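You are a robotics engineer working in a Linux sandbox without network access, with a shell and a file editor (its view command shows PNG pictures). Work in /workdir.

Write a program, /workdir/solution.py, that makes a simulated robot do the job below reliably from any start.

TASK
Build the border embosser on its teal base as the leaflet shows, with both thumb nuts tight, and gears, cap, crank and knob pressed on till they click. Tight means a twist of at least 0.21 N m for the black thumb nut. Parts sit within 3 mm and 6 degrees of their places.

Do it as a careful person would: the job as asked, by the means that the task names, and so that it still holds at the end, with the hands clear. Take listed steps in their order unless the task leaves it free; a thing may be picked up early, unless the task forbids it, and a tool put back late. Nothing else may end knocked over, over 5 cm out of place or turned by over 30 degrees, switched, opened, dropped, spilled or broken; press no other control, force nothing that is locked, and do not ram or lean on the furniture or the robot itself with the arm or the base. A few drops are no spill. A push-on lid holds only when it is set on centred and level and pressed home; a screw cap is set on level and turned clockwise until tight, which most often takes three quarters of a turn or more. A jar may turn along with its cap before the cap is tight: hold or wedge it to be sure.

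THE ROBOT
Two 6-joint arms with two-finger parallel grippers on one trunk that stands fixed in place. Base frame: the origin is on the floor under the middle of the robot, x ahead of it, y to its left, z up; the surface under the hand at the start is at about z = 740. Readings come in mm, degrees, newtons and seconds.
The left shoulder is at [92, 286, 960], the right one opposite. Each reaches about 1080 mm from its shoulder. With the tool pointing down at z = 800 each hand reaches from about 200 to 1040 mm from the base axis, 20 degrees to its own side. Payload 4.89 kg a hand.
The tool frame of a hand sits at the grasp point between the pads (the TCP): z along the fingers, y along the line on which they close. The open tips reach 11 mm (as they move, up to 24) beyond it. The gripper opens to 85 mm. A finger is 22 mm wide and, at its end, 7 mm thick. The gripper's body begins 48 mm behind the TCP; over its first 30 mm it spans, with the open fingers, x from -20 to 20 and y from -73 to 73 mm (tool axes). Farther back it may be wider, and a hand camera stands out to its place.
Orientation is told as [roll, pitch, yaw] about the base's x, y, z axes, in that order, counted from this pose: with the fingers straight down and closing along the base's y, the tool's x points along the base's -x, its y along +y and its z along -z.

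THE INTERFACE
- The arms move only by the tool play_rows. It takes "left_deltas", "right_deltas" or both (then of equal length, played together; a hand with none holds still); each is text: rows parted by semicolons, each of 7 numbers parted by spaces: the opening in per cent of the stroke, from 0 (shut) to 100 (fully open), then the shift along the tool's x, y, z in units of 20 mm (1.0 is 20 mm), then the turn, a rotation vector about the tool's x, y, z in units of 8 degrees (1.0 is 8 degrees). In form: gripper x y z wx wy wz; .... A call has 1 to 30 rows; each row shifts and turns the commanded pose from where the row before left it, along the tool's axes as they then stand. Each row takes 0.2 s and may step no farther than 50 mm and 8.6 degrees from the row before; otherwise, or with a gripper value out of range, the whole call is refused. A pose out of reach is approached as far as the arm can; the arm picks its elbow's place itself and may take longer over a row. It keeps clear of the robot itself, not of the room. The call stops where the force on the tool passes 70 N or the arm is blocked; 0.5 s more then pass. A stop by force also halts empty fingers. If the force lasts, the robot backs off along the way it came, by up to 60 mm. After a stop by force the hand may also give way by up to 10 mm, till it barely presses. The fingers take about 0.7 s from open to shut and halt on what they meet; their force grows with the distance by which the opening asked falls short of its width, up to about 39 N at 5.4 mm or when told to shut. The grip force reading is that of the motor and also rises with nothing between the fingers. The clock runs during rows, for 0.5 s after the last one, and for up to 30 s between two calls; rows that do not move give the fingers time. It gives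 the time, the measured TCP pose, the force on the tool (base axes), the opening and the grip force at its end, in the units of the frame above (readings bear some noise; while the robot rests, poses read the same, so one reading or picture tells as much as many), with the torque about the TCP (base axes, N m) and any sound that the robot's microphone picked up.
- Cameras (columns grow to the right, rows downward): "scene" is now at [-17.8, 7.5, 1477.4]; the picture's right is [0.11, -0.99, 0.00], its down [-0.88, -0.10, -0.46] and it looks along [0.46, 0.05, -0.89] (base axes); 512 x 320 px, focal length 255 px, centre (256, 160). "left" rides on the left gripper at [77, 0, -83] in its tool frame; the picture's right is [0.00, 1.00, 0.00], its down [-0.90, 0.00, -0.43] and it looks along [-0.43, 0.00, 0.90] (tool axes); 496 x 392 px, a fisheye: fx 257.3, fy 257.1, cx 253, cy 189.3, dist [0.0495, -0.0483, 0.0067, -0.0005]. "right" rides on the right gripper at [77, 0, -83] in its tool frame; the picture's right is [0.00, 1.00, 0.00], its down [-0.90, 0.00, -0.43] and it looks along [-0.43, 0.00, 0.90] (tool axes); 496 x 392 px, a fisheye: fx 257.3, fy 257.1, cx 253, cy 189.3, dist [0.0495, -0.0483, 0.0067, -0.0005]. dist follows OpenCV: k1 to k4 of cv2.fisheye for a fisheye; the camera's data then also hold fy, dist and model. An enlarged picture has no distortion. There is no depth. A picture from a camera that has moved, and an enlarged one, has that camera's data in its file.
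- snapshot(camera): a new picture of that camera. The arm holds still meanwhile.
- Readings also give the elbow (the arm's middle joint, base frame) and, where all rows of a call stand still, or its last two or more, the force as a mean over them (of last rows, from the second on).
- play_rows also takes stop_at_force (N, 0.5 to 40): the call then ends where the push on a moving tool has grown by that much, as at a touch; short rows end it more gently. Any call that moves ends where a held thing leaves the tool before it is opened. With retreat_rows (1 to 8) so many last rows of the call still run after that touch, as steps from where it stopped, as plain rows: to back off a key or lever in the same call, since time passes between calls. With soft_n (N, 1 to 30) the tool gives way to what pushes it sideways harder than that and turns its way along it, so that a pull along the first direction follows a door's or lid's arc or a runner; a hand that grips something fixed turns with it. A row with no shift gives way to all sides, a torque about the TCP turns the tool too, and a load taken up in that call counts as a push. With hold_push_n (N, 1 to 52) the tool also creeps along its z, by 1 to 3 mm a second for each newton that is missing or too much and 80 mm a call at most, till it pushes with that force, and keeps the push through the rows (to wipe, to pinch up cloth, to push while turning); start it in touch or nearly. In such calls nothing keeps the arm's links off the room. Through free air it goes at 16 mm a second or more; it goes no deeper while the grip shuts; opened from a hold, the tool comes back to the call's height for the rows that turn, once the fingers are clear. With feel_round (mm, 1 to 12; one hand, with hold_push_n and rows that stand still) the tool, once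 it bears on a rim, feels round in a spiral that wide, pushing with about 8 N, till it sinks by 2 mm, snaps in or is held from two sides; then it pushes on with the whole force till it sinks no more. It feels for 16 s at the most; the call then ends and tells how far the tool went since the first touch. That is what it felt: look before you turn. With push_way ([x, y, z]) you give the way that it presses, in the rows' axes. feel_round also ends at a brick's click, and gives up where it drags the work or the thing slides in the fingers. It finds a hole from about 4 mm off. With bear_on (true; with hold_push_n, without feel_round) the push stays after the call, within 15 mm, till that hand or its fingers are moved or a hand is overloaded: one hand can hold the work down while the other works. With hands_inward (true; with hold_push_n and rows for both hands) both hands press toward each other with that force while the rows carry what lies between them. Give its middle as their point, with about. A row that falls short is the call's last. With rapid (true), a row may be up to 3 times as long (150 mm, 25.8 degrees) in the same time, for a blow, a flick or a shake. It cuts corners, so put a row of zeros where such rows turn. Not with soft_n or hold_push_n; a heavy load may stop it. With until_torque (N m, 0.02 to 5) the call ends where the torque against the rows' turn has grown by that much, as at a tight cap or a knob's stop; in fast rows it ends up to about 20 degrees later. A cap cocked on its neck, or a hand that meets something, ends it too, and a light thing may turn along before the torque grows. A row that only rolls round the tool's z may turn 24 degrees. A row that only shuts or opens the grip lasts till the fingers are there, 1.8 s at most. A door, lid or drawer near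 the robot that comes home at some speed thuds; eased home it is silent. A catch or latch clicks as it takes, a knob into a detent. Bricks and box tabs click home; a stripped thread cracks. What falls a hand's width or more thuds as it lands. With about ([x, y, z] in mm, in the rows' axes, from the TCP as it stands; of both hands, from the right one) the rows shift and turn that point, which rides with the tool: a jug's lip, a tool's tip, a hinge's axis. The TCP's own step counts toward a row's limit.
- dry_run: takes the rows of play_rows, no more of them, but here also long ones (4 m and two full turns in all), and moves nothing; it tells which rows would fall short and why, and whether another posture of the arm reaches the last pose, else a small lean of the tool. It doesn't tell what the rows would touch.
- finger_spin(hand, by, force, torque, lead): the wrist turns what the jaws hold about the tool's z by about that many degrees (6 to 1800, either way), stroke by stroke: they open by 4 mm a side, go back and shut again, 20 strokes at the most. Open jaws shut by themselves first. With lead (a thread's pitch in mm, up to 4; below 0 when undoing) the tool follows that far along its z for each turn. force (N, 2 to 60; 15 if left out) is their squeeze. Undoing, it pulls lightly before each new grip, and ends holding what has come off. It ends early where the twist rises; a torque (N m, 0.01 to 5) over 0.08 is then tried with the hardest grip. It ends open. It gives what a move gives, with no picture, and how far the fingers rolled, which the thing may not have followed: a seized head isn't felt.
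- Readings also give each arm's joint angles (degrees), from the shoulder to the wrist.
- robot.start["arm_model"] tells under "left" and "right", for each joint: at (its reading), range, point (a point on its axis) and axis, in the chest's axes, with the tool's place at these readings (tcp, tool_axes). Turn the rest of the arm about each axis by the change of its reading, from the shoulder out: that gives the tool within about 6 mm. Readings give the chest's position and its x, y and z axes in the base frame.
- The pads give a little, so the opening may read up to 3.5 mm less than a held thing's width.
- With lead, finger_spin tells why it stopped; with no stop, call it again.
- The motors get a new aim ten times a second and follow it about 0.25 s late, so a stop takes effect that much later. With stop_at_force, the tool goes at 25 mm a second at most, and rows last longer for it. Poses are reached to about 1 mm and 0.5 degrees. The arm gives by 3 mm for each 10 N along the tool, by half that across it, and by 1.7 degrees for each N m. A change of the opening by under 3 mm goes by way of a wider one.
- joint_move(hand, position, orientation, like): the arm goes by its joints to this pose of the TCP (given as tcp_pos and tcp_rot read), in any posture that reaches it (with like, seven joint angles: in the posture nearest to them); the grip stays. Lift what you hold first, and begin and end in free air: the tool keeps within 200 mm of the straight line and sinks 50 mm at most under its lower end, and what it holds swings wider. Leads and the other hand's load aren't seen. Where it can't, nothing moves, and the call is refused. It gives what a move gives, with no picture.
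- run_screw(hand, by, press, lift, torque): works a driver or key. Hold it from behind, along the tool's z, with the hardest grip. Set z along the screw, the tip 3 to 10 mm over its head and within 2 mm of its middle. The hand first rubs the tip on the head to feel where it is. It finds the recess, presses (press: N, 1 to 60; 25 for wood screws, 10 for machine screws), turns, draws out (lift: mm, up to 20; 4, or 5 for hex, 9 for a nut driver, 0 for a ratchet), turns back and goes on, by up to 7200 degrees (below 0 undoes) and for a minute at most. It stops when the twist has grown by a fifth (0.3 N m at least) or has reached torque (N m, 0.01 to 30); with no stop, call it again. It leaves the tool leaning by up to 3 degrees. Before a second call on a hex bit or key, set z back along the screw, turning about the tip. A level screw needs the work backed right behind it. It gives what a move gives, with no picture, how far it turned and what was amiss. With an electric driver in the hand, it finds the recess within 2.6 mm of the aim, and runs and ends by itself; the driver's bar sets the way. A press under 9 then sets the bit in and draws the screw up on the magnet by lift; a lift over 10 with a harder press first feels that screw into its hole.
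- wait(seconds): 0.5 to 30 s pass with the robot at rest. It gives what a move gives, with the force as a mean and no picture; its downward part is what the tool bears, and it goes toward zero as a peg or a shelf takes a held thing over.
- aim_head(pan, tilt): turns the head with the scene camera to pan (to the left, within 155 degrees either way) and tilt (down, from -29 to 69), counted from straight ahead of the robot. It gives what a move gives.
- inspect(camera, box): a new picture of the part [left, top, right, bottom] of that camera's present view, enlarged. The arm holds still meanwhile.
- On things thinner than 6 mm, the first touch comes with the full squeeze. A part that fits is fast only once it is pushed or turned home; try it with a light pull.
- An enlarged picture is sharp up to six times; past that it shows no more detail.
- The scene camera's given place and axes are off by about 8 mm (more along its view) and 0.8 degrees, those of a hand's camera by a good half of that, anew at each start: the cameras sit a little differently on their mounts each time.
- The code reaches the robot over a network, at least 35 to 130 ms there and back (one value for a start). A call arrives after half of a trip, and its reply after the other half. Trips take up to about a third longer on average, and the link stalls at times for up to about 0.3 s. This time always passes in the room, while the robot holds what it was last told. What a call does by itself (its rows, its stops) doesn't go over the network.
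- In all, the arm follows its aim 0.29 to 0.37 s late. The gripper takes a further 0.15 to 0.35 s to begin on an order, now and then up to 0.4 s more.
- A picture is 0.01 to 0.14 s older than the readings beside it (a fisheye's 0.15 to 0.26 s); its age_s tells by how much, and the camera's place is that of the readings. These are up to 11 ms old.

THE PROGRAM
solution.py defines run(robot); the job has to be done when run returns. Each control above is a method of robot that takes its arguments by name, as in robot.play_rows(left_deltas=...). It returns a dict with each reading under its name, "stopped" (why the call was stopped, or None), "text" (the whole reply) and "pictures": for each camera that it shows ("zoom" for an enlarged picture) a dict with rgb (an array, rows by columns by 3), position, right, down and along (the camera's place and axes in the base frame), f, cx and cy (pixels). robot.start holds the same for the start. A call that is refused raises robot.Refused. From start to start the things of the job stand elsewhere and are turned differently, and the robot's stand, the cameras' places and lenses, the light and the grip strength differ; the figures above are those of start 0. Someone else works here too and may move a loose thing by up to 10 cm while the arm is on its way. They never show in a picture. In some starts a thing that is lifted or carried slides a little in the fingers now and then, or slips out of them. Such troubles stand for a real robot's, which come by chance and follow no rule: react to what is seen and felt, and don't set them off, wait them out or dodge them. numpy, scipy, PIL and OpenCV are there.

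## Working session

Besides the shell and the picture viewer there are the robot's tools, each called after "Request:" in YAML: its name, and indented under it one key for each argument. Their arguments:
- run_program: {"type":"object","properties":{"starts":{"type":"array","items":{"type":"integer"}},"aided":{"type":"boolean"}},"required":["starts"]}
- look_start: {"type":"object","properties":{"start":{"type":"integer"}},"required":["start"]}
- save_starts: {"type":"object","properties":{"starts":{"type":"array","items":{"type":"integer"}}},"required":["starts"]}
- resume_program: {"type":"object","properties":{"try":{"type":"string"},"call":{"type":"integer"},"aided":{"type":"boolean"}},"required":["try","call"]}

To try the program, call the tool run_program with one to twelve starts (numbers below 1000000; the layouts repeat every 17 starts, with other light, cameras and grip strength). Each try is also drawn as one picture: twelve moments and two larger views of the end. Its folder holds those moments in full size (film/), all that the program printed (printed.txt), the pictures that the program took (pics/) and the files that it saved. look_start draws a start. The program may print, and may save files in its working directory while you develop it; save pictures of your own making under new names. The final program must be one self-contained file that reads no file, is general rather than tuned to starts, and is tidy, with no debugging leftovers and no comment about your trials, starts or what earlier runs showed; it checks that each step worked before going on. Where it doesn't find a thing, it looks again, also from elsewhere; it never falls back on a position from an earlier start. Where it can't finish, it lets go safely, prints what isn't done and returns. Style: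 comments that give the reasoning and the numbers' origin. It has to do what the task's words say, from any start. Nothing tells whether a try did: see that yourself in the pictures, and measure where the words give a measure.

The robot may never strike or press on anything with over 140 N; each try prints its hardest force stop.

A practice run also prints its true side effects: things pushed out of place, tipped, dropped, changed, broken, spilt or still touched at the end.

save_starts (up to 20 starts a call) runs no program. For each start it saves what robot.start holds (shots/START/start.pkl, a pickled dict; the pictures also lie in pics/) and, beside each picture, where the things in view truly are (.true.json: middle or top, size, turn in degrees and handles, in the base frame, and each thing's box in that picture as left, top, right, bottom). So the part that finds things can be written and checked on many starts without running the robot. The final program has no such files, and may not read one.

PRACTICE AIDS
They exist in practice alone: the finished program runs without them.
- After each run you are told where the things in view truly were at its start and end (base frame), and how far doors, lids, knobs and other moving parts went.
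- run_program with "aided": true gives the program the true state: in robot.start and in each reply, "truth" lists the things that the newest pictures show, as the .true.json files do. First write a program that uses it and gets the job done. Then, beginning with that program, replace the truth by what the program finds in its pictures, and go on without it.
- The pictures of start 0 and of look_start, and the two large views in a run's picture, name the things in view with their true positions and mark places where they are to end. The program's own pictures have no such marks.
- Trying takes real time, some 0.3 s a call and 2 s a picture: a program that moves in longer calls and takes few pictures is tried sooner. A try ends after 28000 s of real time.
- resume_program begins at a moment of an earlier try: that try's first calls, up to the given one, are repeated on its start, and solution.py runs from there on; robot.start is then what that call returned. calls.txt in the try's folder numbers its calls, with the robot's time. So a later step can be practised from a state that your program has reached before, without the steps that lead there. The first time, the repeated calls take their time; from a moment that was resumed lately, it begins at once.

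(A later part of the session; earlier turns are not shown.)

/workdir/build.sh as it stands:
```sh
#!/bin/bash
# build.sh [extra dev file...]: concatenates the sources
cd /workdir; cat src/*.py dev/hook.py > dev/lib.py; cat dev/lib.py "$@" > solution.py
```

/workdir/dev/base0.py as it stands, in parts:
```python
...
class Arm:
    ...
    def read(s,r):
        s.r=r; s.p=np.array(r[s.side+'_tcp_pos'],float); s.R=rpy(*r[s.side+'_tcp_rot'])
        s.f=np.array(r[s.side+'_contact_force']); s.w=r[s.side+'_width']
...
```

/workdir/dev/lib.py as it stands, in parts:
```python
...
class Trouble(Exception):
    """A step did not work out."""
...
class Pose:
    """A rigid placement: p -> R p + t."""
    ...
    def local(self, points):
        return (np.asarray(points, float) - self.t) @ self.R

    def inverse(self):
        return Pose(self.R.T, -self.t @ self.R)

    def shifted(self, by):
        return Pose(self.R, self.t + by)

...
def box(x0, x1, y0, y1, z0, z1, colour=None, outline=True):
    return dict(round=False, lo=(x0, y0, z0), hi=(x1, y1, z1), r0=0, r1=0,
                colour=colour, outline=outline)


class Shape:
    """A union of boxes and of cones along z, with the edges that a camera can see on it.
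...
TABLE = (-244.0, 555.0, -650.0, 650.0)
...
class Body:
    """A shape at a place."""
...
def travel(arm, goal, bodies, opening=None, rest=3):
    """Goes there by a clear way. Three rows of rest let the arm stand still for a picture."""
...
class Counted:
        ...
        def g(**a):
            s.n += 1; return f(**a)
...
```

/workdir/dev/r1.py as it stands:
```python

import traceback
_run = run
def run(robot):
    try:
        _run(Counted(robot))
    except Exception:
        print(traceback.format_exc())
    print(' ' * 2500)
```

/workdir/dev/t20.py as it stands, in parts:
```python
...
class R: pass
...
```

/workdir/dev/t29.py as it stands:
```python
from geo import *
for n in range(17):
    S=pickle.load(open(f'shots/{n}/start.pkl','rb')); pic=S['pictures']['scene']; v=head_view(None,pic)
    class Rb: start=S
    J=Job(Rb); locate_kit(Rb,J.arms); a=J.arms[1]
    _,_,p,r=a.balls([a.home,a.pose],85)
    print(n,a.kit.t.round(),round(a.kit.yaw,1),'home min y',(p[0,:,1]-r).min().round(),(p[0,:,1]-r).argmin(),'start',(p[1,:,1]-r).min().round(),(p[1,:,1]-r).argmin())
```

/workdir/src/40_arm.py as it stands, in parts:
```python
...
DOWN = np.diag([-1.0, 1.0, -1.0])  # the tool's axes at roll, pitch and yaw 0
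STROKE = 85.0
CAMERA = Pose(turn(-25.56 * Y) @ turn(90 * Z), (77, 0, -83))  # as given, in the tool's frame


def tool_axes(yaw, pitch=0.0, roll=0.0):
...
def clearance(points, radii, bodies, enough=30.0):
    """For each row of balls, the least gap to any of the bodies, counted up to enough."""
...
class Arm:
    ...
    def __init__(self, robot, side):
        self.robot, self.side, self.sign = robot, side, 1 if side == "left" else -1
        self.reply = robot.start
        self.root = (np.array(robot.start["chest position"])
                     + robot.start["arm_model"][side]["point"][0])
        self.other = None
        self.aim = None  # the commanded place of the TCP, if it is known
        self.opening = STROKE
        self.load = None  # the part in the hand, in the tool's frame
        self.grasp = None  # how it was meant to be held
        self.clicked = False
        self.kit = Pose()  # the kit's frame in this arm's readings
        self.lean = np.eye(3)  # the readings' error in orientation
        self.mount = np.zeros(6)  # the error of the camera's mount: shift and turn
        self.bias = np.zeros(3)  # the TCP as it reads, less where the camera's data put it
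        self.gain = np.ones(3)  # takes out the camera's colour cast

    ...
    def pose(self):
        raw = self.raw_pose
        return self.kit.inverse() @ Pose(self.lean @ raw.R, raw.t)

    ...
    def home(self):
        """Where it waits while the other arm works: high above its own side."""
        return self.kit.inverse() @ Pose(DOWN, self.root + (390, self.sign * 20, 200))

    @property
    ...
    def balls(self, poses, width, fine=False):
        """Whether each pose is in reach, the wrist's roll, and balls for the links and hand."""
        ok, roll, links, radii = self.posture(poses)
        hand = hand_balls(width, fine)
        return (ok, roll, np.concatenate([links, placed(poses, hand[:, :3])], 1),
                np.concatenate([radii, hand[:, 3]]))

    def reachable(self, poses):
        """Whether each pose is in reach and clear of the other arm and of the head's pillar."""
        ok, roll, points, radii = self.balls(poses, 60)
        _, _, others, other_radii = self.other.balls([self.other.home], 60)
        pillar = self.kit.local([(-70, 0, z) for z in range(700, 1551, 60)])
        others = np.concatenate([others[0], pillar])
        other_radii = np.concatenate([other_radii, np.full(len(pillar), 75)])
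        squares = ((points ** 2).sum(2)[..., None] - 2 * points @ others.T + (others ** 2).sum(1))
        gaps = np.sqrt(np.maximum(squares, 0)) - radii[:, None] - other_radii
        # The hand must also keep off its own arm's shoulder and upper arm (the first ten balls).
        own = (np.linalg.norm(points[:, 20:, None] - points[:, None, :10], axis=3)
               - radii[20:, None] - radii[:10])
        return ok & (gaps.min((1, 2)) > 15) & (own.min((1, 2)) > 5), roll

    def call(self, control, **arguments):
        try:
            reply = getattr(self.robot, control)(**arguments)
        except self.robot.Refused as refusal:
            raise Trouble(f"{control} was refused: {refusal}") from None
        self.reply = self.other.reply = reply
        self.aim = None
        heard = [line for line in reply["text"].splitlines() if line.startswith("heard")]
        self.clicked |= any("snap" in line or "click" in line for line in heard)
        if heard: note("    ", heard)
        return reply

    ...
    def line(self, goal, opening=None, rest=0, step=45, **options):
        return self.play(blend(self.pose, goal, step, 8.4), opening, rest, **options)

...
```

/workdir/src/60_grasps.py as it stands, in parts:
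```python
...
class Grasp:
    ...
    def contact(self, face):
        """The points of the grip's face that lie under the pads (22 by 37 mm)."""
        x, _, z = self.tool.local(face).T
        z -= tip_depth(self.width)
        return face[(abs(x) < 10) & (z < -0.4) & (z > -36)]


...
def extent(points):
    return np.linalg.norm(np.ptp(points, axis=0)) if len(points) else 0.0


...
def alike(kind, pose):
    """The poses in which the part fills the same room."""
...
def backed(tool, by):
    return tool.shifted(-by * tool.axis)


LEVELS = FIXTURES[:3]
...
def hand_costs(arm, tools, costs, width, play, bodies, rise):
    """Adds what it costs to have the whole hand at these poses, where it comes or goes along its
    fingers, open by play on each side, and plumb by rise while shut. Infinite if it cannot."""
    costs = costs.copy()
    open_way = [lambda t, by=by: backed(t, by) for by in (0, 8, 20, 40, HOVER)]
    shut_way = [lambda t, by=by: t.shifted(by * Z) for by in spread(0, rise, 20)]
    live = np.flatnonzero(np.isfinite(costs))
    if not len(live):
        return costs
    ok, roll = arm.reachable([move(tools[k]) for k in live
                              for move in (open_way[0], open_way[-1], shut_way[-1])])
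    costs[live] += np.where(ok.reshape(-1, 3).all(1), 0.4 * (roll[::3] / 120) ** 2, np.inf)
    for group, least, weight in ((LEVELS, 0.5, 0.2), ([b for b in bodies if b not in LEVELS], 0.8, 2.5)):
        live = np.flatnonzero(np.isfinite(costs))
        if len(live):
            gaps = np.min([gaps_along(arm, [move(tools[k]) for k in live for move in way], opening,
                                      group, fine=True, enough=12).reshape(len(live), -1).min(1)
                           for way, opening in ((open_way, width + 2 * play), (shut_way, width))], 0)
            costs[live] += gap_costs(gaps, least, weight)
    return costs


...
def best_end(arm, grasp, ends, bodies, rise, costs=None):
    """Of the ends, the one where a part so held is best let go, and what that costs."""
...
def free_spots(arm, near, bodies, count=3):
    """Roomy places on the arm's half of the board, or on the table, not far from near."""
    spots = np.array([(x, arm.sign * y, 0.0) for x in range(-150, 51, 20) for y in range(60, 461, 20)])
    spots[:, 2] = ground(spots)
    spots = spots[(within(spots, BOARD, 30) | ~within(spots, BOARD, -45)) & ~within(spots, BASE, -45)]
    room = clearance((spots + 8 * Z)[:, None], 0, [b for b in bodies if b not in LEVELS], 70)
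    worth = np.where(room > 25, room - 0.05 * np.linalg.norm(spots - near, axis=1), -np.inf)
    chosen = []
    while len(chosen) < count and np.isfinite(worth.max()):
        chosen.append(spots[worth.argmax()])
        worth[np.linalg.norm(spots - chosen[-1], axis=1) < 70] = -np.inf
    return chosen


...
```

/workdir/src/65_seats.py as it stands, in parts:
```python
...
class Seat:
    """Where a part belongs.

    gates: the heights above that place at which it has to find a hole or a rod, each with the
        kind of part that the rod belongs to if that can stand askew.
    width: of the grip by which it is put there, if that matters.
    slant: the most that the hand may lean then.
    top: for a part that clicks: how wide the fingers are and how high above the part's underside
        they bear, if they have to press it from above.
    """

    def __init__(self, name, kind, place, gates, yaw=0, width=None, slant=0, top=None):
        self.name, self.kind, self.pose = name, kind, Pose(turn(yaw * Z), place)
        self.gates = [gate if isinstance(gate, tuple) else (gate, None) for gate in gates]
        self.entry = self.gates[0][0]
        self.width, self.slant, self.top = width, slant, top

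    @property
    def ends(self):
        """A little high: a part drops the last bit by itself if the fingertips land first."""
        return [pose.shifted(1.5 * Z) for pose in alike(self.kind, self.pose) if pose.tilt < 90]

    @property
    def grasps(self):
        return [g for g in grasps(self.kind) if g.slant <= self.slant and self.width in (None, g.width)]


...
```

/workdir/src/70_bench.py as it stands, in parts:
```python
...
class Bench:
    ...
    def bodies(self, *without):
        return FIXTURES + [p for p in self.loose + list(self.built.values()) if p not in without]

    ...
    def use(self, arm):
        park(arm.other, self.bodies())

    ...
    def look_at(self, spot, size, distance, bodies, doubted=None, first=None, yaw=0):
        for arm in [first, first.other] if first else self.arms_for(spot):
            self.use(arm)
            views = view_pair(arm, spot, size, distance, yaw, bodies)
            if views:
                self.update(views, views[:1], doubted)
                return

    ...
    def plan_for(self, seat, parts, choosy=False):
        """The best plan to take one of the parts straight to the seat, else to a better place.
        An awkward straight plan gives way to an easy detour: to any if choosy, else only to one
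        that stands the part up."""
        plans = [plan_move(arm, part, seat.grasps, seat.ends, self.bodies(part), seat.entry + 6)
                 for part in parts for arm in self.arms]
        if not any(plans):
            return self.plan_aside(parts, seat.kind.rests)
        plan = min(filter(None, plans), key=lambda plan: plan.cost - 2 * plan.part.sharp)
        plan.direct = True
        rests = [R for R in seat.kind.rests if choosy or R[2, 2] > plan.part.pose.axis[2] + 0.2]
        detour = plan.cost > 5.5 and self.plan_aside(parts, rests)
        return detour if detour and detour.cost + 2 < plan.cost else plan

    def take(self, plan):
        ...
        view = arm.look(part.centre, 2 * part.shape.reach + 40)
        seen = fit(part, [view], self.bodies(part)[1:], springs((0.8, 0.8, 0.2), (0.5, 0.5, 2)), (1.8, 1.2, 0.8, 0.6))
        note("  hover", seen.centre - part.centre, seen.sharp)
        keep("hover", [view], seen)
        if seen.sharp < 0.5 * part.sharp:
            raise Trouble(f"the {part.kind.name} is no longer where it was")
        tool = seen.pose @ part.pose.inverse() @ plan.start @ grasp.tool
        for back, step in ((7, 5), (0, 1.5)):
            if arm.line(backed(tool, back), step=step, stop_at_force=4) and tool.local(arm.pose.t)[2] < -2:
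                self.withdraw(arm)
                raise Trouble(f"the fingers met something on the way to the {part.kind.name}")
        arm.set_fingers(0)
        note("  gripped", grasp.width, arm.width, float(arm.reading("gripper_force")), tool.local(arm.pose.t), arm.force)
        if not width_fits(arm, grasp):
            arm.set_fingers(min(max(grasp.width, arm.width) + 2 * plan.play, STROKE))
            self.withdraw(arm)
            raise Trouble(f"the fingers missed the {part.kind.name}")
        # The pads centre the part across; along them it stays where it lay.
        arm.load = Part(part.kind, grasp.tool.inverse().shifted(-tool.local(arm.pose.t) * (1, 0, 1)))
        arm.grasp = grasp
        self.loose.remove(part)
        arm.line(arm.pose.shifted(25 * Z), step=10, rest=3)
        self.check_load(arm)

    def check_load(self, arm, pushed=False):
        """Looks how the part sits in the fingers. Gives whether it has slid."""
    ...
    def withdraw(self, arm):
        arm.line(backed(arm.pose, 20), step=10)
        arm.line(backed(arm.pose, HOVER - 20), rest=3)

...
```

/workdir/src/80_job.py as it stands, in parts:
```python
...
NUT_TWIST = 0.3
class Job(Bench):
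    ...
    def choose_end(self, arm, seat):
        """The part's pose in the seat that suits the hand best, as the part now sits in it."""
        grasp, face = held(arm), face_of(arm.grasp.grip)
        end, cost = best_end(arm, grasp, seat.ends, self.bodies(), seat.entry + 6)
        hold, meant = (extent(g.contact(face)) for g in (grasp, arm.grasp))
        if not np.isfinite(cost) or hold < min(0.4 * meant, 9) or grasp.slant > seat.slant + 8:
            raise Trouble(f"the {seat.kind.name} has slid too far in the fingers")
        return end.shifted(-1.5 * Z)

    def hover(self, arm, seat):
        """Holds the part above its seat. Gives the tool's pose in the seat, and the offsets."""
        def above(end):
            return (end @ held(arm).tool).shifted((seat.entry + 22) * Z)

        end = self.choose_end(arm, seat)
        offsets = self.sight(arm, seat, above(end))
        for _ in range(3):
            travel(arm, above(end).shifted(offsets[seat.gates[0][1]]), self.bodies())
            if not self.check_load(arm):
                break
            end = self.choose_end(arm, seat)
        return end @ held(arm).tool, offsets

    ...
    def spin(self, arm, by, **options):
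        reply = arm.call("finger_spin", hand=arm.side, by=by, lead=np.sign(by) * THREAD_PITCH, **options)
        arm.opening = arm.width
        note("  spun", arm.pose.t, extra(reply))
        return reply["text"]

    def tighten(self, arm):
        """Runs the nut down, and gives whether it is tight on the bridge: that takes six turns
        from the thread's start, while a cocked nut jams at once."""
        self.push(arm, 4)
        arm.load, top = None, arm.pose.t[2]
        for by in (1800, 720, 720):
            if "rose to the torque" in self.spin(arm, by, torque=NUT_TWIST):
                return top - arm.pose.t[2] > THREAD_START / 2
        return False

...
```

```bash
cd /workdir && export OMP_NUM_THREADS=1 && python - <<'E'
import re
p='src/40_arm.py'; s=open(p).read()
s=s.replace('''        self.root = (np.array(robot.start["chest position"])
                     + robot.start["arm_model"][side]["point"][0])
''','''        self.chest = np.array(robot.start["chest position"])
        self.root = self.chest + robot.start["arm_model"][side]["point"][0]
''')
s=s.replace('''        self.clicked = False
        self.kit''','''        self.misses = []  # the tool's poses in which it has failed to take a part
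        self.clicked = False
        self.kit''')
s=s.replace('''        """Where it waits while the other arm works: high above its own side."""
        return self.kit.inverse() @ Pose(DOWN, self.root + (390, self.sign * 20, 200))
''','''        """Where it waits while the other arm works: high above its own side. The forearm
        stands 130 mm farther out than the hand, and has to keep off the wall."""
        x, y, z = self.kit.local(self.root + (390, self.sign * 20, 200))
        return Pose(self.kit.R.T @ DOWN, (x, max(y, TABLE[2] + 180), z))
''')
old=s[s.index('    def reachable(self, poses):'):s.index('    def call(self')]
new='''    def reachable(self, poses):
        """Whether each pose is in reach, and clear of the robot itself and of the walls. The robot
        keeps its open hand 20 mm off its own body; the balls are true to about 5 mm."""
        ok, roll, points, radii = self.balls(poses, STROKE)
        _, _, others, other_radii = self.other.balls([self.other.home], STROKE)
        pillar = self.kit.local(self.chest + [(-70, 0, z) for z in range(-180, 600, 60)])
        others = np.concatenate([others[0], pillar])
        other_radii = np.concatenate([other_radii, np.full(len(pillar), 75)])
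        squares = (points ** 2).sum(2)[..., None] - 2 * points @ others.T + (others ** 2).sum(1)
        ok &= (np.sqrt(np.maximum(squares, 0)) - radii[:, None] - other_radii).min((1, 2)) > 15
        # The first ten balls are the shoulder and the upper arm; the wrist begins at the 20th.
        own = np.linalg.norm(points[:, 20:, None] - points[:, None, :10], axis=3)
        ok &= (own - radii[20:, None] - radii[:10]).min((1, 2)) > 18
        plate = Body(PLATE, self.kit.inverse() @ Pose(t=self.chest))
        ok &= clearance(points[:, 10:], radii[10:], [plate]) > 25
        # The table stands in a corner, with walls along its right and its far edge.
        walls = np.minimum(points[..., 1] - TABLE[2], TABLE[1] - points[..., 0]) - radii
        return ok & (walls.min(1) > 15), roll

'''
s=s.replace(old,new)
s=s.replace('''  # as given, in the tool's frame
''','''  # as given, in the tool's frame
PLATE = Shape([box(-135, 145, -550, 550, -215, -178)], step=300)  # bears the arms; from the chest
''')
open(p,'w').write(s)

p='src/60_grasps.py'; s=open(p).read()
s=s.replace('''    for group, least, weight in ((LEVELS''','''    # What has failed here before is tried last. Matrices that differ by 0.6 are 25 degrees apart.
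    for miss in arm.misses:
        costs[live] += [2 * (np.linalg.norm(tools[k].t - miss.t) < 20
                             and np.linalg.norm(tools[k].R - miss.R) < 0.6) for k in live]
    for group, least, weight in ((LEVELS''')
s=s.replace("for y in range(60, 461, 20)","for y in range(60, 421, 20)")
open(p,'w').write(s)

p='src/65_seats.py'; s=open(p).read()
s=s.replace('''    @property
    def ends(self):
        """A little high: a part drops the last bit by itself if the fingertips land first."""
        return [pose.shifted(1.5 * Z) for pose in alike(self.kind, self.pose) if pose.tilt < 90]
''','''    def ends(self, drop=1.5):
        """A little high: a part drops the last bit by itself if the fingertips land first."""
        return [pose.shifted(drop * Z) for pose in alike(self.kind, self.pose) if pose.tilt < 90]
''')
open(p,'w').write(s)

p='src/70_bench.py'; s=open(p).read()
s=s.replace("seat.grasps, seat.ends, self","seat.grasps, seat.ends(), self")
s=s.replace('''        self.use(arm)
        travel(arm, backed(plan.start''','''        self.use(arm)
        arm.misses.append(plan.start @ grasp.tool)  # till it has worked
        travel(arm, backed(plan.start''')
s=s.replace('''            if arm.line(backed(tool, back), step=step, stop_at_force=4) and tool.local(arm.pose.t)[2] < -2:
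                self.withdraw(arm)
                raise Trouble(f"the fingers met something on the way to the {part.kind.name}")
''','''            stopped = arm.line(backed(tool, back), step=step, stop_at_force=4)
            off = tool.local(arm.pose.t)
            if stopped and off[2] < -2 or np.linalg.norm(off + back * Z) > 3 and not stopped:
                self.withdraw(arm)
                raise Trouble(f"the fingers did not get down to the {part.kind.name}")
''')
s=s.replace('''        arm.line(arm.pose.shifted(25 * Z), step=10, rest=3)
        self.check_load(arm)
''','''        arm.line(arm.pose.shifted(25 * Z), step=10, rest=3)
        self.check_load(arm)
        arm.misses.pop()
''')
open(p,'w').write(s)

p='src/80_job.py'; s=open(p).read()
old=s[s.index('        end, cost = best_end(arm, grasp, seat.ends'):s.index('    def hover(self')]
new='''        hold, meant = (extent(g.contact(face)) for g in (grasp, arm.grasp))
        if hold >= min(0.4 * meant, 9) and grasp.slant <= seat.slant + 8:
            # The hand may have gripped deeper than planned, by its own error of about 1 mm.
            for drop in (1.5, 3):
                end, cost = best_end(arm, grasp, seat.ends(drop), self.bodies(), seat.entry + 6)
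                if np.isfinite(cost):
                    return end.shifted(-drop * Z)
        raise Trouble(f"the {seat.kind.name} has slid too far in the fingers")

'''
s=s.replace(old,new)
s=s.replace('''        for by in (1800, 720, 720):
            if "rose to the torque" in self.spin(arm, by, torque=NUT_TWIST):''','''        for _ in range(4):
            if "rose to the torque" in self.spin(arm, 1800, torque=NUT_TWIST):''')
open(p,'w').write(s)
E
./build.sh dev/r1.py; python dev/t29.py; (python dev/t20.py 17 18 19 20 22 23 24 > tmp/a.txt &  python dev/t20.py 25 26 28 29 31 32 33 > tmp/b.txt; wait); cat tmp/a.txt tmp/b.txt
```

```text
0 [390.  90. 740.] 0.0 home min y -617.0 17 start -580.0 0
1 [520. -30. 740.] 0.0 home min y -536.0 17 start -548.0 17
2 [515. -25. 740.] 0.0 home min y -541.0 17 start -501.0 17
3 [465.  80. 740.] 0.0 home min y -613.0 17 start -570.0 0
4 [695. -15. 740.] 0.0 home min y -551.0 17 start -479.0 17
5 [410. -25. 740.] 0.0 home min y -541.0 17 start -487.0 17
6 [470. -70. 740.] 0.0 home min y -496.0 17 start -591.0 17
7 [475.  35. 740.] 0.0 home min y -598.0 17 start -525.0 0
8 [525.  93. 740.] 4.0 home min y -606.0 17 start -549.0 0
9 [520. -15. 740.] 0.0 home min y -551.0 17 start -523.0 17
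10 [770.  35. 740.] 0.0 home min y -598.0 17 start -525.0 0
11 [420. -65. 740.] 0.0 home min y -501.0 17 start -482.0 17
12 [415.  80. 740.] 0.0 home min y -613.0 17 start -570.0 0
13 [425. -15. 740.] 0.0 home min y -551.0 17 start -535.0 17
14 [500. -35. 740.] 0.0 home min y -531.0 17 start -477.0 17
15 [430.  85. 740.] 0.0 home min y -615.0 17 start -575.0 0
16 [470.   0. 740.] 0.0 home min y -566.0 17 start -490.0 0
17 27s ASIDE black roller r t90 w7.7 z46.8 s90 p5 c1.3 ->t90 | black roller l t90 w7.7 z73.1 s45 p5 c3.7 | ASIDE thumb nut r t0 w28.3 z6.8 s15 p5 c1.9 ->t0 | thumb nut r t0 w28.3 z6.6 s0 p5 c1.4 | ASIDE thumb nut r t90 w28.3 z-6.7 s75 p5 c2.4 ->t44 | thumb nut l t44 w28.3 z7.2 s0 p5 c2.8
18 13s bush r t7 w20.8 z11.5 s0 p5 c3.9 | crank l t10 w17.7 z19.2 s0 p5 c4.0
19 15s ASIDE spacer r t90 w17.7 z16.8 s45 p5 c4.2 ->t0 | spacer r t0 w17.7 z13.8 s0 p5 c1.3
20 16s ASIDE bush r t90 w20.8 z-5.0 s90 p5 c3.1 ->t63 | ASIDE bush l t63 w20.8 z5.5 s30 p5 c3.1 ->t0 | bush l t0 w20.8 z10.5 s0 p5 c3.0 | ASIDE yellow gear l t0 w17.6 z11.3 s15 p5 c2.5 ->t0 | yellow gear l t0 w17.6 z10.5 s0 p5 c2.4
22 20s black roller r t90 w7.7 z73.1 s45 p5 c5.0 | ASIDE spacer l t90 w17.7 z32.5 s45 p5 c4.7 ->t0 | spacer l t0 w17.7 z13.8 s0 p5 c1.3 | bush r t0 w20.8 z11.5 s0 p5 c4.4 | ASIDE thumb nut l t0 w28.3 z6.7 s15 p5 c2.1 ->t0 | thumb nut l t0 w28.3 z6.6 s0 p5 c1.4 | ASIDE crank l t90 w25 z-11.3 s90 p5 c2.1 ->t90 | ASIDE crank r t90 w25 z-11.3 s90 p5 c1.7 ->t90 | ASIDE crank r t90 w67.4 z12.1 s45 p5 c4.7 ->t20 | crank r t20 w17.7 z7.4 s0 p5 c2.7
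23 17s ASIDE black roller r t90 w7.7 z64.8 s90 p5 c1.0 ->t90 | black roller r t90 w7.7 z73.1 s45 p5 c3.5 | ASIDE spacer l t0 w17.7 z14.0 s15 p5 c1.1 ->t0 | spacer l t0 w17.7 z13.8 s0 p5 c1.3 | bush l t8 w20.8 z11.5 s0 p5 c3.8 | crank r t32 w17.7 z8.4 s0 p5 c3.8
24 18s ASIDE guide l t90 w29.8 z-15.8 s90 p5 c1.6 ->t90 | ASIDE guide l t90 w29.8 z12.8 s45 p5 c4.1 ->t0 | guide r t0 w29.8 z19.6 s0 p5 c1.0 | ASIDE bush l t63 w20.8 z6.5 s45 p5 c3.5 ->t0 | bush l t0 w20.8 z10.5 s0 p5 c3.0 | ASIDE thumb nut l t90 w28.3 z-6.7 s75 p5 c3.3 ->t44 | thumb nut r t44 w28.3 z7.2 s0 p5 c2.7
25 26s ASIDE guide l t90 w29.8 z11.1 s90 p5 c1.1 ->t90 | ASIDE guide l t90 w29.8 z12.8 s45 p5 c3.9 ->t0 | guide l t0 w29.8 z19.6 s0 p5 c0.9 | ASIDE spacer r t90 w17.7 z24.0 s45 p5 c4.1 ->t0 | spacer r t0 w17.7 z13.8 s0 p5 c1.3
26 17s ASIDE spacer l t66 w17.7 z21.1 s60 p5 c3.5 ->t0 | spacer r t0 w17.7 z13.8 s0 p5 c1.3 | ASIDE spacer r t90 w17.7 z9.4 s60 p5 c4.3 ->t0 | spacer r t0 w17.7 z13.8 s0 p5 c1.3
28 20s ASIDE guide r t1 w29.8 z8.4 s60 p5 c6.4 ->t0 | guide r t0 w29.8 z19.6 s0 p5 c1.0 | ASIDE spacer l t90 w17.7 z25.4 s45 p5 c4.2 ->t0 | spacer l t0 w17.7 z13.8 s0 p5 c1.3 | ASIDE bush r t73 w20.8 z-3.3 s75 p5 c1.9 ->t63 | ASIDE bush l t63 w20.8 z5.5 s30 p5 c3.2 ->t0 | bush l t0 w20.8 z10.5 s0 p5 c3.0 | ASIDE yellow gear l t40 w17.6 z11.3 s15 p5 c2.9 ->t0 | yellow gear l t0 w17.6 z10.5 s0 p5 c2.3 | ASIDE cap l t180 w15.8 z-37.9 s135 p5 c5.9 ->t90 | ASIDE cap l t90 w15.8 z1.0 s30 p5 c6.1 ->t0 | cap r t0 w15.8 z3.5 s0 p5 c2.2
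29 15s ASIDE guide l t0 w11.9 z33.7 s15 p5 c2.5 ->t0 | guide l t0 w11.9 z24.4 s0 p5 c0.9 | ASIDE bush r t180 w11.7 z-36.8 s120 p5 c5.0 ->t90 | ASIDE bush l t90 w20.8 z1.6 s45 p5 c4.5 ->t0 | bush l t0 w20.8 z10.5 s0 p5 c3.0 | ASIDE thumb nut r t90 w28.3 z0.8 s60 p5 c4.5 ->t0 | thumb nut r t0 w28.3 z6.6 s0 p5 c1.4 | ASIDE knob r t0 w21.9 z23.7 s15 p5 c2.0 ->t0 | knob r t0 w21.9 z23.5 s0 p5 c1.6
31 17s ASIDE bush l t180 w11.7 z-36.8 s120 p5 c4.9 ->t90 | ASIDE bush l t90 w20.8 z1.6 s45 p5 c4.5 ->t0 | bush l t0 w20.8 z10.5 s0 p5 c3.0 | ASIDE orange gear r t26 w17.6 z11.3 s15 p5 c2.5 ->t0 | orange gear r t0 w17.6 z10.5 s0 p5 c2.3 | ASIDE knob r t86 w21.9 z1.0 s90 p5 c2.7 ->t86 | ASIDE knob r t86 w21.9 z17.6 s45 p5 c4.1 ->t0 | knob r t0 w21.9 z23.5 s0 p5 c1.6
32 18s ASIDE guide l t0 w11.9 z27.0 s15 p5 c1.2 ->t0 | guide l t0 w11.9 z24.4 s0 p5 c0.9 | ASIDE black roller l t90 w7.7 z46.8 s90 p5 c0.9 ->t90 | black roller l t90 w7.7 z73.1 s45 p5 c3.7 | bush l t10 w20.8 z10.5 s0 p5 c3.6 | ASIDE cap l t0 w15.8 z4.7 s15 p5 c2.4 ->t0 | cap l t0 w15.8 z3.5 s0 p5 c2.2 | crank r t20 w17.7 z19.2 s0 p5 c4.2
33 16s bush l t0 w20.8 z11.5 s0 p5 c3.7 | bush l t0 w20.8 z11.5 s0 p5 c4.0 | ASIDE crank l t90 w17.7 z-19.8 s90 p5 c2.2 ->t90 | ASIDE crank l t90 w67.4 z12.1 s45 p5 c4.6 ->t20 | crank r t20 w17.7 z7.4 s0 p5 c2.3
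```

```bash
cd /workdir && ./build.sh dev/r1.py && python dev/lint.py solution.py | head; cat dev/show.sh
```

```text
#!/bin/bash
# show.sh run [from-pattern]
sed -n "/${2:-.}/,\$p" /workdir/runs/$1/printed.txt | sed -E 's/  +/ /g; s/\[ /[/g; s/ \]/]/g; s/stopped in row ([0-9]+) \([a-z]+ hand\): /STOP\1 /; s/the force on the tool changed by as much as was asked/force/; s/; the commanded pose now lies on the row.s line, as far along as the tool got//; s/; the commanded pose is now the measured one/ (rebased)/; s/(left|right) joints allow a turn about the tool.s z of: \[[^]]*\]//' | cut -c1-${3:-230} | grep -v '^ *$'
```

Request:
run_program:
  starts: [56,62,51,63,58,61]

```text
start 56: the program ran to its end; ended at 1130 s after 550 calls; force stops 0; side effects: none; picture: runs/018_start56/film.png
truly, at the start (base frame, mm): bronze bush middle [193.0, -52.0, 747.0], turned 119.0 degrees; bronze bush middle [513.0, -62.0, 747.0], turned 131.0 degrees; bronze bush middle [193.0, 141.0, 747.0], turned -175.0 degrees; bronze bush middle [440.0, -181.0, 758.0], turned 12.0 degrees; brass pattern roller middle [379.0, 326.0, 795.0], turned -84.0 degrees; black pressure roller middle [407.0, -299.0, 766.0], turned -22.0 degrees; white strip guide middle [430.0, 237.0, 775.0], turned -112.0 degrees; spacer tube middle [474.0, 335.0, 749.0], turned 7.0 degrees; white strip guide middle [513.0, -182.0, 764.0], turned 85.0 degrees; spacer tube middle [248.0, 53.0, 777.0], turned 12.0 degrees; teal bridge plate middle [297.0, -20.0, 764.0], turned -90.0 degrees; black thumb nut middle [482.0, 153.0, 760.0], turned 169.0 degrees; black thumb nut middle [210.0, -282.0, 749.0], turned -127.0 degrees; orange gear middle [388.0, -194.0, 759.0], turned -151.0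 degrees; yellow gear middle [396.0, 119.0, 759.0], turned -159.0 degrees; black spindle cap middle [483.0, 220.0, 757.0], turned -105.0 degrees
truly, at the end (base frame, mm): bronze bush middle [193.0, -52.0, 747.0], turned 119.0 degrees; bronze bush middle [513.0, -62.0, 747.0], turned 131.0 degrees; bronze bush middle [427.0, -4.0, 765.0], turned 153.0 degrees; bronze bush middle [440.0, -181.0, 758.0], turned 12.0 degrees; brass pattern roller middle [379.0, 326.0, 795.0], turned -84.0 degrees; black pressure roller middle [407.0, -299.0, 766.0], turned -22.0 degrees; white strip guide middle [430.0, 237.0, 775.0], turned -112.0 degrees; spacer tube middle [474.0, 335.0, 749.0], turned 7.0 degrees; white strip guide middle [513.0, -182.0, 764.0], turned 85.0 degrees; spacer tube middle [248.0, 53.0, 777.0], turned 12.0 degrees; teal bridge plate middle [297.0, -20.0, 764.0], turned -90.0 degrees; black thumb nut middle [482.0, 153.0, 760.0], turned 170.0 degrees; black thumb nut middle [210.0, -282.0, 749.0], turned -127.0 degrees; orange gear middle [388.0, -194.0, 759.0], turned -151.0 degrees; yellow gear middle [396.0, 119.0, 759.0], turned -159.0 degrees; black spindle cap middle [483.0, 220.0, 757.0], turned -105.0 degrees

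start 62: the program ran to its end; ended at 2234 s after 1024 calls; force stops 0; side effects: none; picture: runs/018_start62/film.png
truly, at the start (base frame, mm): bronze bush middle [426.0, 48.0, 758.0], turned -59.0 degrees; bronze bush middle [510.0, -201.0, 749.0], turned -78.0 degrees; bronze bush middle [450.0, 92.0, 758.0], turned -104.0 degrees; bronze bush middle [348.0, -289.0, 758.0], turned 109.0 degrees; brass pattern roller middle [285.0, 245.0, 806.0], turned -136.0 degrees; black pressure roller middle [334.0, -401.0, 791.0], turned -132.0 degrees; white strip guide middle [316.0, 99.0, 775.0], turned 42.0 degrees; spacer tube middle [233.0, -64.0, 766.0], turned 24.0 degrees; white strip guide middle [200.0, -297.0, 764.0], turned -47.0 degrees; spacer tube middle [206.0, -146.0, 749.0], turned 95.0 degrees; teal bridge plate middle [297.0, -70.0, 764.0], turned -90.0 degrees; black thumb nut middle [360.0, 272.0, 749.0], turned -103.0 degrees; black thumb nut middle [400.0, -242.0, 760.0], turned -54.0 degrees; orange gear middle [427.0, -364.0, 759.0], turned -146.0 degrees; yellow gear middle [236.0, 101.0, 756.0], turned 178.0 degrees; black spindle cap middle [203.0, -107.0, 746.0], turned 106.0 degrees
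truly, at the end (base frame, mm): bronze bush middle [427.0, -86.0, 765.0], turned -38.0 degrees; bronze bush middle [427.0, -87.0, 827.0], turned -106.0 degrees; bronze bush middle [427.0, -54.0, 765.0], turned -148.0 degrees; bronze bush middle [427.0, -54.0, 827.0], turned 125.0 degrees; brass pattern roller middle [427.0, -54.0, 814.0], turned -163.0 degrees; black pressure roller middle [426.0, -86.0, 810.0], turned -159.0 degrees; white strip guide middle [459.0, -70.0, 782.0], turned -91.0 degrees; spacer tube middle [427.0, 0.0, 793.0], turned 38.0 degrees; white strip guide middle [394.0, -70.0, 782.0], turned 89.0 degrees; spacer tube middle [426.0, -140.0, 793.0], turned -1.0 degrees; teal bridge plate middle [427.0, -70.0, 824.0], turned -90.0 degrees; black thumb nut middle [426.0, -140.0, 838.0], turned -115.0 degrees; black thumb nut middle [427.0, 0.0, 838.0], turned -95.0 degrees; orange gear middle [427.0, -54.0, 844.0], turned -128.0 degrees; yellow gear middle [426.0, -86.0, 844.0], turned 135.0 degrees; black spindle cap middle [426.0, -86.0, 858.0], turned -148.0 degrees

start 51: the program ran to its end; ended at 363 s after 193 calls; force stops 0; side effects: mill pattern is still touched; picture: runs/018_start51/film.png
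truly, at the start (base frame, mm): bronze bush middle [507.0, 404.0, 748.0], turned 169.0 degrees; bronze bush middle [251.0, -59.0, 758.0], turned -64.0 degrees; bronze bush middle [211.0, 59.0, 747.0], turned -14.0 degrees; bronze bush middle [197.0, -159.0, 747.0], turned -167.0 degrees; brass pattern roller middle [366.0, 415.0, 795.0], turned -118.0 degrees; black pressure roller middle [531.0, 166.0, 755.0], turned 4.0 degrees; white strip guide middle [436.0, 450.0, 764.0], turned -95.0 degrees; spacer tube middle [516.0, 295.0, 766.0], turned -156.0 degrees; white strip guide middle [397.0, -75.0, 775.0], turned 91.0 degrees; spacer tube middle [251.0, 47.0, 777.0], turned -71.0 degrees; teal bridge plate middle [297.0, 80.0, 764.0], turned -90.0 degrees; black thumb nut middle [206.0, 345.0, 749.0], turned -80.0 degrees; black thumb nut middle [514.0, -99.0, 754.0], turned 76.0 degrees; orange gear middle [428.0, -225.0, 759.0], turned -94.0 degrees; yellow gear middle [258.0, 232.0, 759.0], turned 15.0 degrees; black spindle cap middle [208.0, 182.0, 746.0], turned 63.0 degrees
truly, at the end (base frame, mm): bronze bush middle [427.0, 96.0, 765.0], turned 98.0 degrees; brass pattern roller middle [368.0, 414.0, 820.0], turned -118.0 degrees; black pressure roller middle [531.0, 166.0, 755.0], turned 4.0 degrees; white strip guide middle [460.0, 80.0, 782.0], turned -90.0 degrees; spacer tube middle [516.0, 295.0, 766.0], turned -156.0 degrees; white strip guide middle [394.0, 80.0, 782.0], turned 90.0 degrees; teal bridge plate middle [297.0, 80.0, 764.0], turned -90.0 degrees; black thumb nut middle [206.0, 345.0, 749.0], turned -80.0 degrees; black thumb nut middle [514.0, -99.0, 754.0], turned 76.0 degrees; yellow gear middle [258.0, 232.0, 759.0], turned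 15.0 degrees; silver crank middle [369.0, -259.0, 759.0], turned 124.0 degrees; red crank knob middle [323.0, 244.0, 768.0], turned -17.0 degrees; border embosser base middle [421.0, 80.0, 797.0], turned -90.0 degrees; border embosser board middle [372.0, 80.0, 753.0], turned -90.0 degrees; border embosser leaflet middle [642.0, 80.0, 873.0], turned -90.0 degrees

start 63: the program ran to its end; ended at 1549 s after 687 calls; force stops 0; side effects: none; picture: runs/018_start63/film.png
truly, at the start (base frame, mm): bronze bush middle [425.0, 198.0, 758.0], turned -165.0 degrees; bronze bush middle [201.0, 122.0, 747.0], turned -18.0 degrees; bronze bush middle [369.0, 237.0, 758.0], turned -14.0 degrees; bronze bush middle [446.0, -271.0, 747.0], turned 155.0 degrees; brass pattern roller middle [289.0, 266.0, 806.0], turned -140.0 degrees; black pressure roller middle [341.0, -67.0, 802.0], turned -10.0 degrees; white strip guide middle [210.0, 250.0, 764.0], turned 9.0 degrees; spacer tube middle [517.0, 281.0, 766.0], turned -13.0 degrees; white strip guide middle [496.0, -29.0, 775.0], turned 4.0 degrees; spacer tube middle [409.0, -187.0, 777.0], turned -68.0 degrees; teal bridge plate middle [297.0, 80.0, 764.0], turned -90.0 degrees; black thumb nut middle [405.0, 363.0, 760.0], turned 159.0 degrees; black thumb nut middle [346.0, -257.0, 754.0], turned 5.0 degrees; orange gear middle [221.0, -62.0, 748.0], turned 137.0 degrees; yellow gear middle [553.0, 393.0, 748.0], turned 27.0 degrees; black spindle cap middle [335.0, 394.0, 757.0], turned -91.0 degrees
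truly, at the end (base frame, mm): bronze bush middle [427.0, 96.0, 827.0], turned -115.0 degrees; bronze bush middle [427.0, 65.0, 827.0], turned -3.0 degrees; bronze bush middle [427.0, 96.0, 765.0], turned -24.0 degrees; bronze bush middle [427.0, 64.0, 765.0], turned -125.0 degrees; brass pattern roller middle [427.0, 96.0, 814.0], turned -154.0 degrees; black pressure roller middle [427.0, 65.0, 810.0], turned 51.0 degrees; white strip guide middle [394.0, 81.0, 782.0], turned -90.0 degrees; spacer tube middle [427.0, 10.0, 793.0], turned -58.0 degrees; white strip guide middle [460.0, 80.0, 782.0], turned 90.0 degrees; spacer tube middle [428.0, 150.0, 793.0], turned -39.0 degrees; teal bridge plate middle [427.0, 81.0, 824.0], turned -90.0 degrees; black thumb nut middle [427.0, 150.0, 838.0], turned 82.0 degrees; black thumb nut middle [427.0, 10.0, 838.0], turned -135.0 degrees; orange gear middle [427.0, 96.0, 844.0], turned -163.0 degrees; yellow gear middle [427.0, 65.0, 844.0], turned -71.0 degrees; black spindle cap middle [427.0, 65.0, 858.0], turned -105.0 degrees

start 58: the program ran to its end; ended at 1479 s after 651 calls; force stops 0; side effects: none; picture: runs/018_start58/film.png
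truly, at the start (base frame, mm): bronze bush middle [251.0, 36.0, 747.0], turned 105.0 degrees; bronze bush middle [273.0, 118.0, 747.0], turned -24.0 degrees; bronze bush middle [561.0, 296.0, 748.0], turned -26.0 degrees; bronze bush middle [406.0, -324.0, 747.0], turned -175.0 degrees; brass pattern roller middle [496.0, 154.0, 806.0], turned 143.0 degrees; black pressure roller middle [251.0, -193.0, 791.0], turned 113.0 degrees; white strip guide middle [413.0, 380.0, 764.0], turned 123.0 degrees; spacer tube middle [379.0, 324.0, 777.0], turned 76.0 degrees; white strip guide middle [253.0, 2.0, 746.0], turned -102.0 degrees; spacer tube middle [550.0, -134.0, 777.0], turned -36.0 degrees; teal bridge plate middle [347.0, 30.0, 764.0], turned -90.0 degrees; black thumb nut middle [274.0, 219.0, 754.0], turned 88.0 degrees; black thumb nut middle [562.0, 79.0, 751.0], turned -56.0 degrees; orange gear middle [253.0, -99.0, 748.0], turned -145.0 degrees; yellow gear middle [335.0, 387.0, 748.0], turned -85.0 degrees; black spindle cap middle [455.0, 265.0, 757.0], turned 172.0 degrees
truly, at the end (base frame, mm): bronze bush middle [477.0, 46.0, 765.0], turned -67.0 degrees; bronze bush middle [477.0, 14.0, 827.0], turned -17.0 degrees; brass pattern roller middle [477.0, 46.0, 814.0], turned 132.0 degrees; black pressure roller middle [478.0, 14.0, 810.0], turned 161.0 degrees; white strip guide middle [510.0, 30.0, 782.0], turned 90.0 degrees; spacer tube middle [477.0, -40.0, 793.0], turned 62.0 degrees; white strip guide middle [444.0, 30.0, 782.0], turned 90.0 degrees; spacer tube middle [477.0, 100.0, 793.0], turned -5.0 degrees; teal bridge plate middle [477.0, 30.0, 824.0], turned -90.0 degrees; black thumb nut middle [477.0, -40.0, 838.0], turned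 173.0 degrees; black thumb nut middle [477.0, 100.0, 838.0], turned -93.0 degrees; orange gear middle [477.0, 46.0, 844.0], turned -132.0 degrees; yellow gear middle [478.0, 14.0, 844.0], turned -60.0 degrees; black spindle cap middle [478.0, 14.0, 858.0], turned 143.0 degrees; silver crank middle [477.0, 21.0, 872.0], turned -90.0 degrees; red crank knob middle [477.0, -5.0, 894.0], turned 40.0 degrees

start 61: the program ran to its end; ended at 1551 s after 708 calls; force stops 0; side effects: none; picture: runs/018_start61/film.png
truly, at the start (base frame, mm): bronze bush middle [578.0, 353.0, 747.0], turned -115.0 degrees; bronze bush middle [546.0, 50.0, 747.0], turned -2.0 degrees; bronze bush middle [545.0, 277.0, 747.0], turned -106.0 degrees; bronze bush middle [583.0, -242.0, 748.0], turned -144.0 degrees; brass pattern roller middle [673.0, 210.0, 806.0], turned -141.0 degrees; black pressure roller middle [667.0, -161.0, 802.0], turned -60.0 degrees; white strip guide middle [809.0, 197.0, 775.0], turned 179.0 degrees; spacer tube middle [565.0, 321.0, 749.0], turned 80.0 degrees; white strip guide middle [808.0, -310.0, 764.0], turned -127.0 degrees; spacer tube middle [565.0, -93.0, 749.0], turned 85.0 degrees; teal bridge plate middle [647.0, 30.0, 764.0], turned -90.0 degrees; black thumb nut middle [573.0, -4.0, 749.0], turned -48.0 degrees; black thumb nut middle [869.0, -112.0, 754.0], turned -90.0 degrees; orange gear middle [703.0, -268.0, 759.0], turned -6.0 degrees; yellow gear middle [747.0, 337.0, 759.0], turned 72.0 degrees; black spindle cap middle [679.0, 424.0, 746.0], turned 54.0 degrees
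truly, at the end (base frame, mm): bronze bush middle [777.0, 45.0, 827.0], turned -130.0 degrees; bronze bush middle [777.0, 14.0, 765.0], turned 56.0 degrees; bronze bush middle [777.0, 46.0, 765.0], turned -107.0 degrees; bronze bush middle [777.0, 14.0, 827.0], turned -134.0 degrees; brass pattern roller middle [777.0, 46.0, 814.0], turned -135.0 degrees; black pressure roller middle [777.0, 14.0, 810.0], turned 0.0 degrees; white strip guide middle [744.0, 30.0, 782.0], turned 90.0 degrees; spacer tube middle [777.0, -40.0, 793.0], turned 154.0 degrees; white strip guide middle [809.0, 29.0, 782.0], turned -90.0 degrees; spacer tube middle [777.0, 100.0, 793.0], turned 152.0 degrees; teal bridge plate middle [777.0, 29.0, 824.0], turned -90.0 degrees; black thumb nut middle [777.0, 100.0, 838.0], turned -72.0 degrees; black thumb nut middle [777.0, -40.0, 838.0], turned -153.0 degrees; orange gear middle [777.0, 46.0, 844.0], turned 16.0 degrees; yellow gear middle [777.0, 14.0, 844.0], turned -6.0 degrees; black spindle cap middle [777.0, 14.0, 858.0], turned 9.0 degrees
```

```bash
cd /workdir; F='^ *[0-9]* k[0-9]* \(down\|gate\|hover\|gripped\|===\|plan\|examined\|in hand \[\|seated\|in seat\|pressed\|calib\)'; for s in 56 51; do echo "#### $s"; dev/show.sh 018_start$s . 200 | tail -60; done
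```

```text
#### 56
 740 k64 examined bush [13.39 -160.81 18.5] 0 []
 740 k64 look round [13.39 -160.81 18.5]
 773 k66 examined bush [13.38 -160.76 18.51] 0 []
 773 k66 look round [13.38 -160.76 18.51]
 801 k68 examined bush [13.36 -160.72 18.52] 0 []
 801 k68 look round [13.36 -160.72 18.52]
 833 k70 examined bush [13.38 -161.02 18.53] 0 []
 833 k70 look round [13.38 -161.02 18.53]
right bush in the base: no bush could be stood up
 848 k71 look round [-23.62 39.08 290.81]
 889 k73 examined bush [13.22 -160.79 18.5] 0 []
 889 k73 look round [13.22 -160.79 18.5]
 921 k75 examined bush [13.27 -160.91 18.52] 0 []
 921 k75 look round [13.27 -160.91 18.52]
 951 k77 examined bush [13.28 -161. 18.51] 0 []
 951 k77 look round [13.28 -161. 18.51]
 983 k79 examined bush [13.31 -160.9 18.55] 0 []
 983 k79 look round [13.31 -160.9 18.55]
 1012 k81 examined bush [13.43 -161.01 18.54] 0 []
 1012 k81 look round [13.43 -161.01 18.54]
 1036 k83 examined bush [13.05 -160.86 18.52] 0 []
 1036 k83 look round [13.05 -160.86 18.52]
 1060 k85 examined bush [13.37 -160.92 18.5] 0 []
 1060 k85 look round [13.37 -160.92 18.5]
 1086 k87 examined bush [13.31 -160.91 18.53] 0 []
 1086 k87 look round [13.31 -160.91 18.53]
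right bush in the base: no bush could be stood up
 1099 k88 look round [-26.12 38.58 291.51]
 1129 k90 examined bush [13.21 -160.79 18.53] 0 []
 1129 k90 look round [13.21 -160.79 18.53]
 1155 k92 examined bush [13.42 -160.83 18.54] 0 []
 1155 k92 look round [13.42 -160.83 18.54]
 1183 k94 examined bush [13.36 -160.93 18.53] 0 []
 1183 k94 look round [13.36 -160.93 18.53]
 1213 k96 examined bush [13.36 -161.01 18.51] 0 []
 1213 k96 look round [13.36 -161.01 18.51]
 1238 k98 examined bush [13.02 -161.04 18.52] 0 [('bush', array([0.2 , -0.75, 5.84]), 166, 0.56, 0.6)]
 1240 k98 plan left False 20.8 135 -27.69 5 5.13
 1252 k98 hover [0.39 -1.28 0.09] 0.5
right bush in the base: the fingers did not get down to the bush
 1259 k99 look round [-1.29 -115.19 107.43]
 1283 k101 examined bush [13.11 -160.81 18.47] 0 []
 1283 k101 look round [13.11 -160.81 18.47]
 1308 k103 examined bush [13.38 -160.92 18.52] 0 []
 1308 k103 look round [13.38 -160.92 18.52]
 1330 k105 examined bush [13.1 -160.76 18.52] 0 []
 1330 k105 look round [13.1 -160.76 18.52]
 1352 k107 examined bush [13.5 -160.86 18.54] 0 []
 1352 k107 look round [13.5 -160.86 18.54]
 1377 k109 examined bush [13.28 -161.04 18.53] 0 []
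 1377 k109 look round [13.28 -161.04 18.53]
 1400 k111 examined bush [13.43 -160.76 18.51] 0 []
 1400 k111 look round [13.43 -160.76 18.51]
 1423 k113 examined bush [13.52 -161. 18.53] 0 []
 1423 k113 look round [13.52 -161. 18.53]
 1445 k115 examined bush [13.15 -161.02 18.52] 0 []
 1445 k115 look round [13.15 -161.02 18.52]
right bush in the base: no bush could be stood up
Stopped: the right bush in the base could not be put in.
Not done: right bush in the base, far guide, near guide, brass roller, black roller, left spacer, right spacer, bridge, left bush in the bridge, right bush in the bridge, left thumb nut, right thumb n
#### 51
 242 k11 down 5 [0.81 -0.41 8.79] [-0.2 -0.3 -0.2] STOP8 the force on the tool changed
 247 k11 felt [-0.59 -0.21 0.09] STOP3 it sank and bears again, or is held from two sides (rebased)
 249 k11 down -2.5 [-0.39 -0.01 0.09] [-0.7 0.3 -0.2] STOP3 the force on the tool changed
 252 k11 in hand [0.04 0.47 0.02] -0.02 0.96 0.62 19.8
 252 k12 seated? [-0.4 0.02 0.06] 0.16
 258 k12 in seat [-0.51 -0.09 0.17] 0.52 0.97
 258 k13 === step 2 far guide after call 116
 269 k14 examined guide [8.98 369.7 24.33] 0 [('guide', array([0.17, 0.48, 0.04]), 0, 0.82, 0.97)]
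 269 k14 plan left True 29.8 0 19.64 5 0.91
 272 k14 hover [0.15 -0.14 0.04] 0.87
 276 k15 gripped 29.8 29.9 40.8 [-0.74 -0.81 0.04] [1.5 -0.2 -0.4]
 280 k15 in hand [-0.04 0.86 0.03] -0.11 0.76 0.95 29.9
 284 k16 in hand [0.21 0.77 -0.13] 0.36 0.9 0.94 29.9
 286 k17 gate 9 [0.38 -0.21 -0.7] [-0.1 0.6 -0.4]
 288 k17 down 5 [-0.42 -1.01 4.4] [0.3 1.2 0.4] None
 291 k17 down -2.5 [-0.02 -1.01 -0.] [0.1 0.7 -0.5] STOP6 the force on the tool changed 
 293 k17 in hand [-0.26 0.93 -0.18] -0.19 0.87 0.95 29.9
 293 k18 seated? [0.12 -0.98 0.21] 0.11
 299 k18 in seat [0.25 -0.27 0.28] 0.88 0.89
 299 k19 === step 3 near guide after call 140
 307 k20 examined guide [-29.82 -155.06 35.33] 0 [('guide', array([-0.22, 0.27, -0.08]), 0, 0.79, 0.98)]
 307 k20 plan left True 11.9 0 24.36 5 1.0
 312 k20 hover [0.35 0.08 0.05] 0.91
near guide: the fingers did not get down to the guide
 314 k21 look round [-27.73 -158.19 135.93]
 328 k23 examined guide [-29.79 -154.87 35.37] 1 [('guide', array([-0.35, -0.21, -0.03]), 0, 0.79, 0.97)]
 328 k23 plan right True 29.8 0 19.64 5 0.94
 330 k23 hover [0.07 0.07 -0.02] 0.84
 335 k24 gripped 29.8 30.1 40.9 [0.04 1.02 0.88] [0.2 0.6 -0.2]
 338 k24 in hand [-0.23 0.28 -0.1] 0.15 0.85 0.96 30.1
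 343 k25 in hand [0.26 0.59 0.26] 0.02 0.88 0.98 30.1
 345 k26 gate 9 [-0.14 0.3 0.46] [-0.2 1. 0.2]
 347 k26 down 5 [-0.13 -0.4 5.16] [2.2 -2.2 0.9] None
 349 k26 down -2.5 [0.17 -0.3 0.06] [-0.7 -0.4 5.1] None
 352 k26 in hand [-0.02 0.4 0.12] 0.28 0.86 0.98 30.1
 352 k27 seated? [-0.08 -0.13 -0.08] 0.52
 358 k27 in seat [-0.32 0.74 -0.4] 0.49 0.88
 358 k28 === step 4 brass roller after call 179
 365 k29 examined brass roller [-60.95 334.94 55.57] 0 [('brass roller', array([-0.07, 0.12, -0.07]), 0, 0.84, 0.92)]
 366 k29 plan right True 7.7 0 64.79 5 0.82
 371 k29 hover [-0.26 0.12 -0.04] 0.89
 374 k30 gripped 7.7 7.4 41.0 [-0.05 -1.32 0.05] [-1.3 0.1 -0.5]
 378 k30 in hand [-0.23 0.6 -0.16] -0.22 0.9 0.82 7.4
brass roller: the right hand has no clear way
 379 k31 aside [49.94 -380. 2.] 0.0
brass roller: the right hand has no clear way
 380 k31 aside [49.94 -380. 2.] 0.0
brass roller: the right hand has no clear way
 382 k31 aside [49.94 -380. 2.] 0.0
brass roller: the right hand has no clear way
 383 k31 aside [49.94 -380. 2.] 0.0
brass roller: the right hand has no clear way
 385 k31 aside [49.94 -380. 2.] 0.0
brass roller: the right hand has no clear way
 388 k31 aside [49.94 -380. 2.] 0.0
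brass roller: the right hand has no clear way
Stopped: the brass roller could not be put in.
 389 k31 aside [49.94 -380. 2.] 0.0
Stopped: the right hand has no clear way.
Not done: brass roller, black roller, left spacer, right spacer, bridge, left bush in the bridge, right bush in the bridge, left thumb nut, right thumb nut, orange gear, yellow gear, cap, crank, knob.
```

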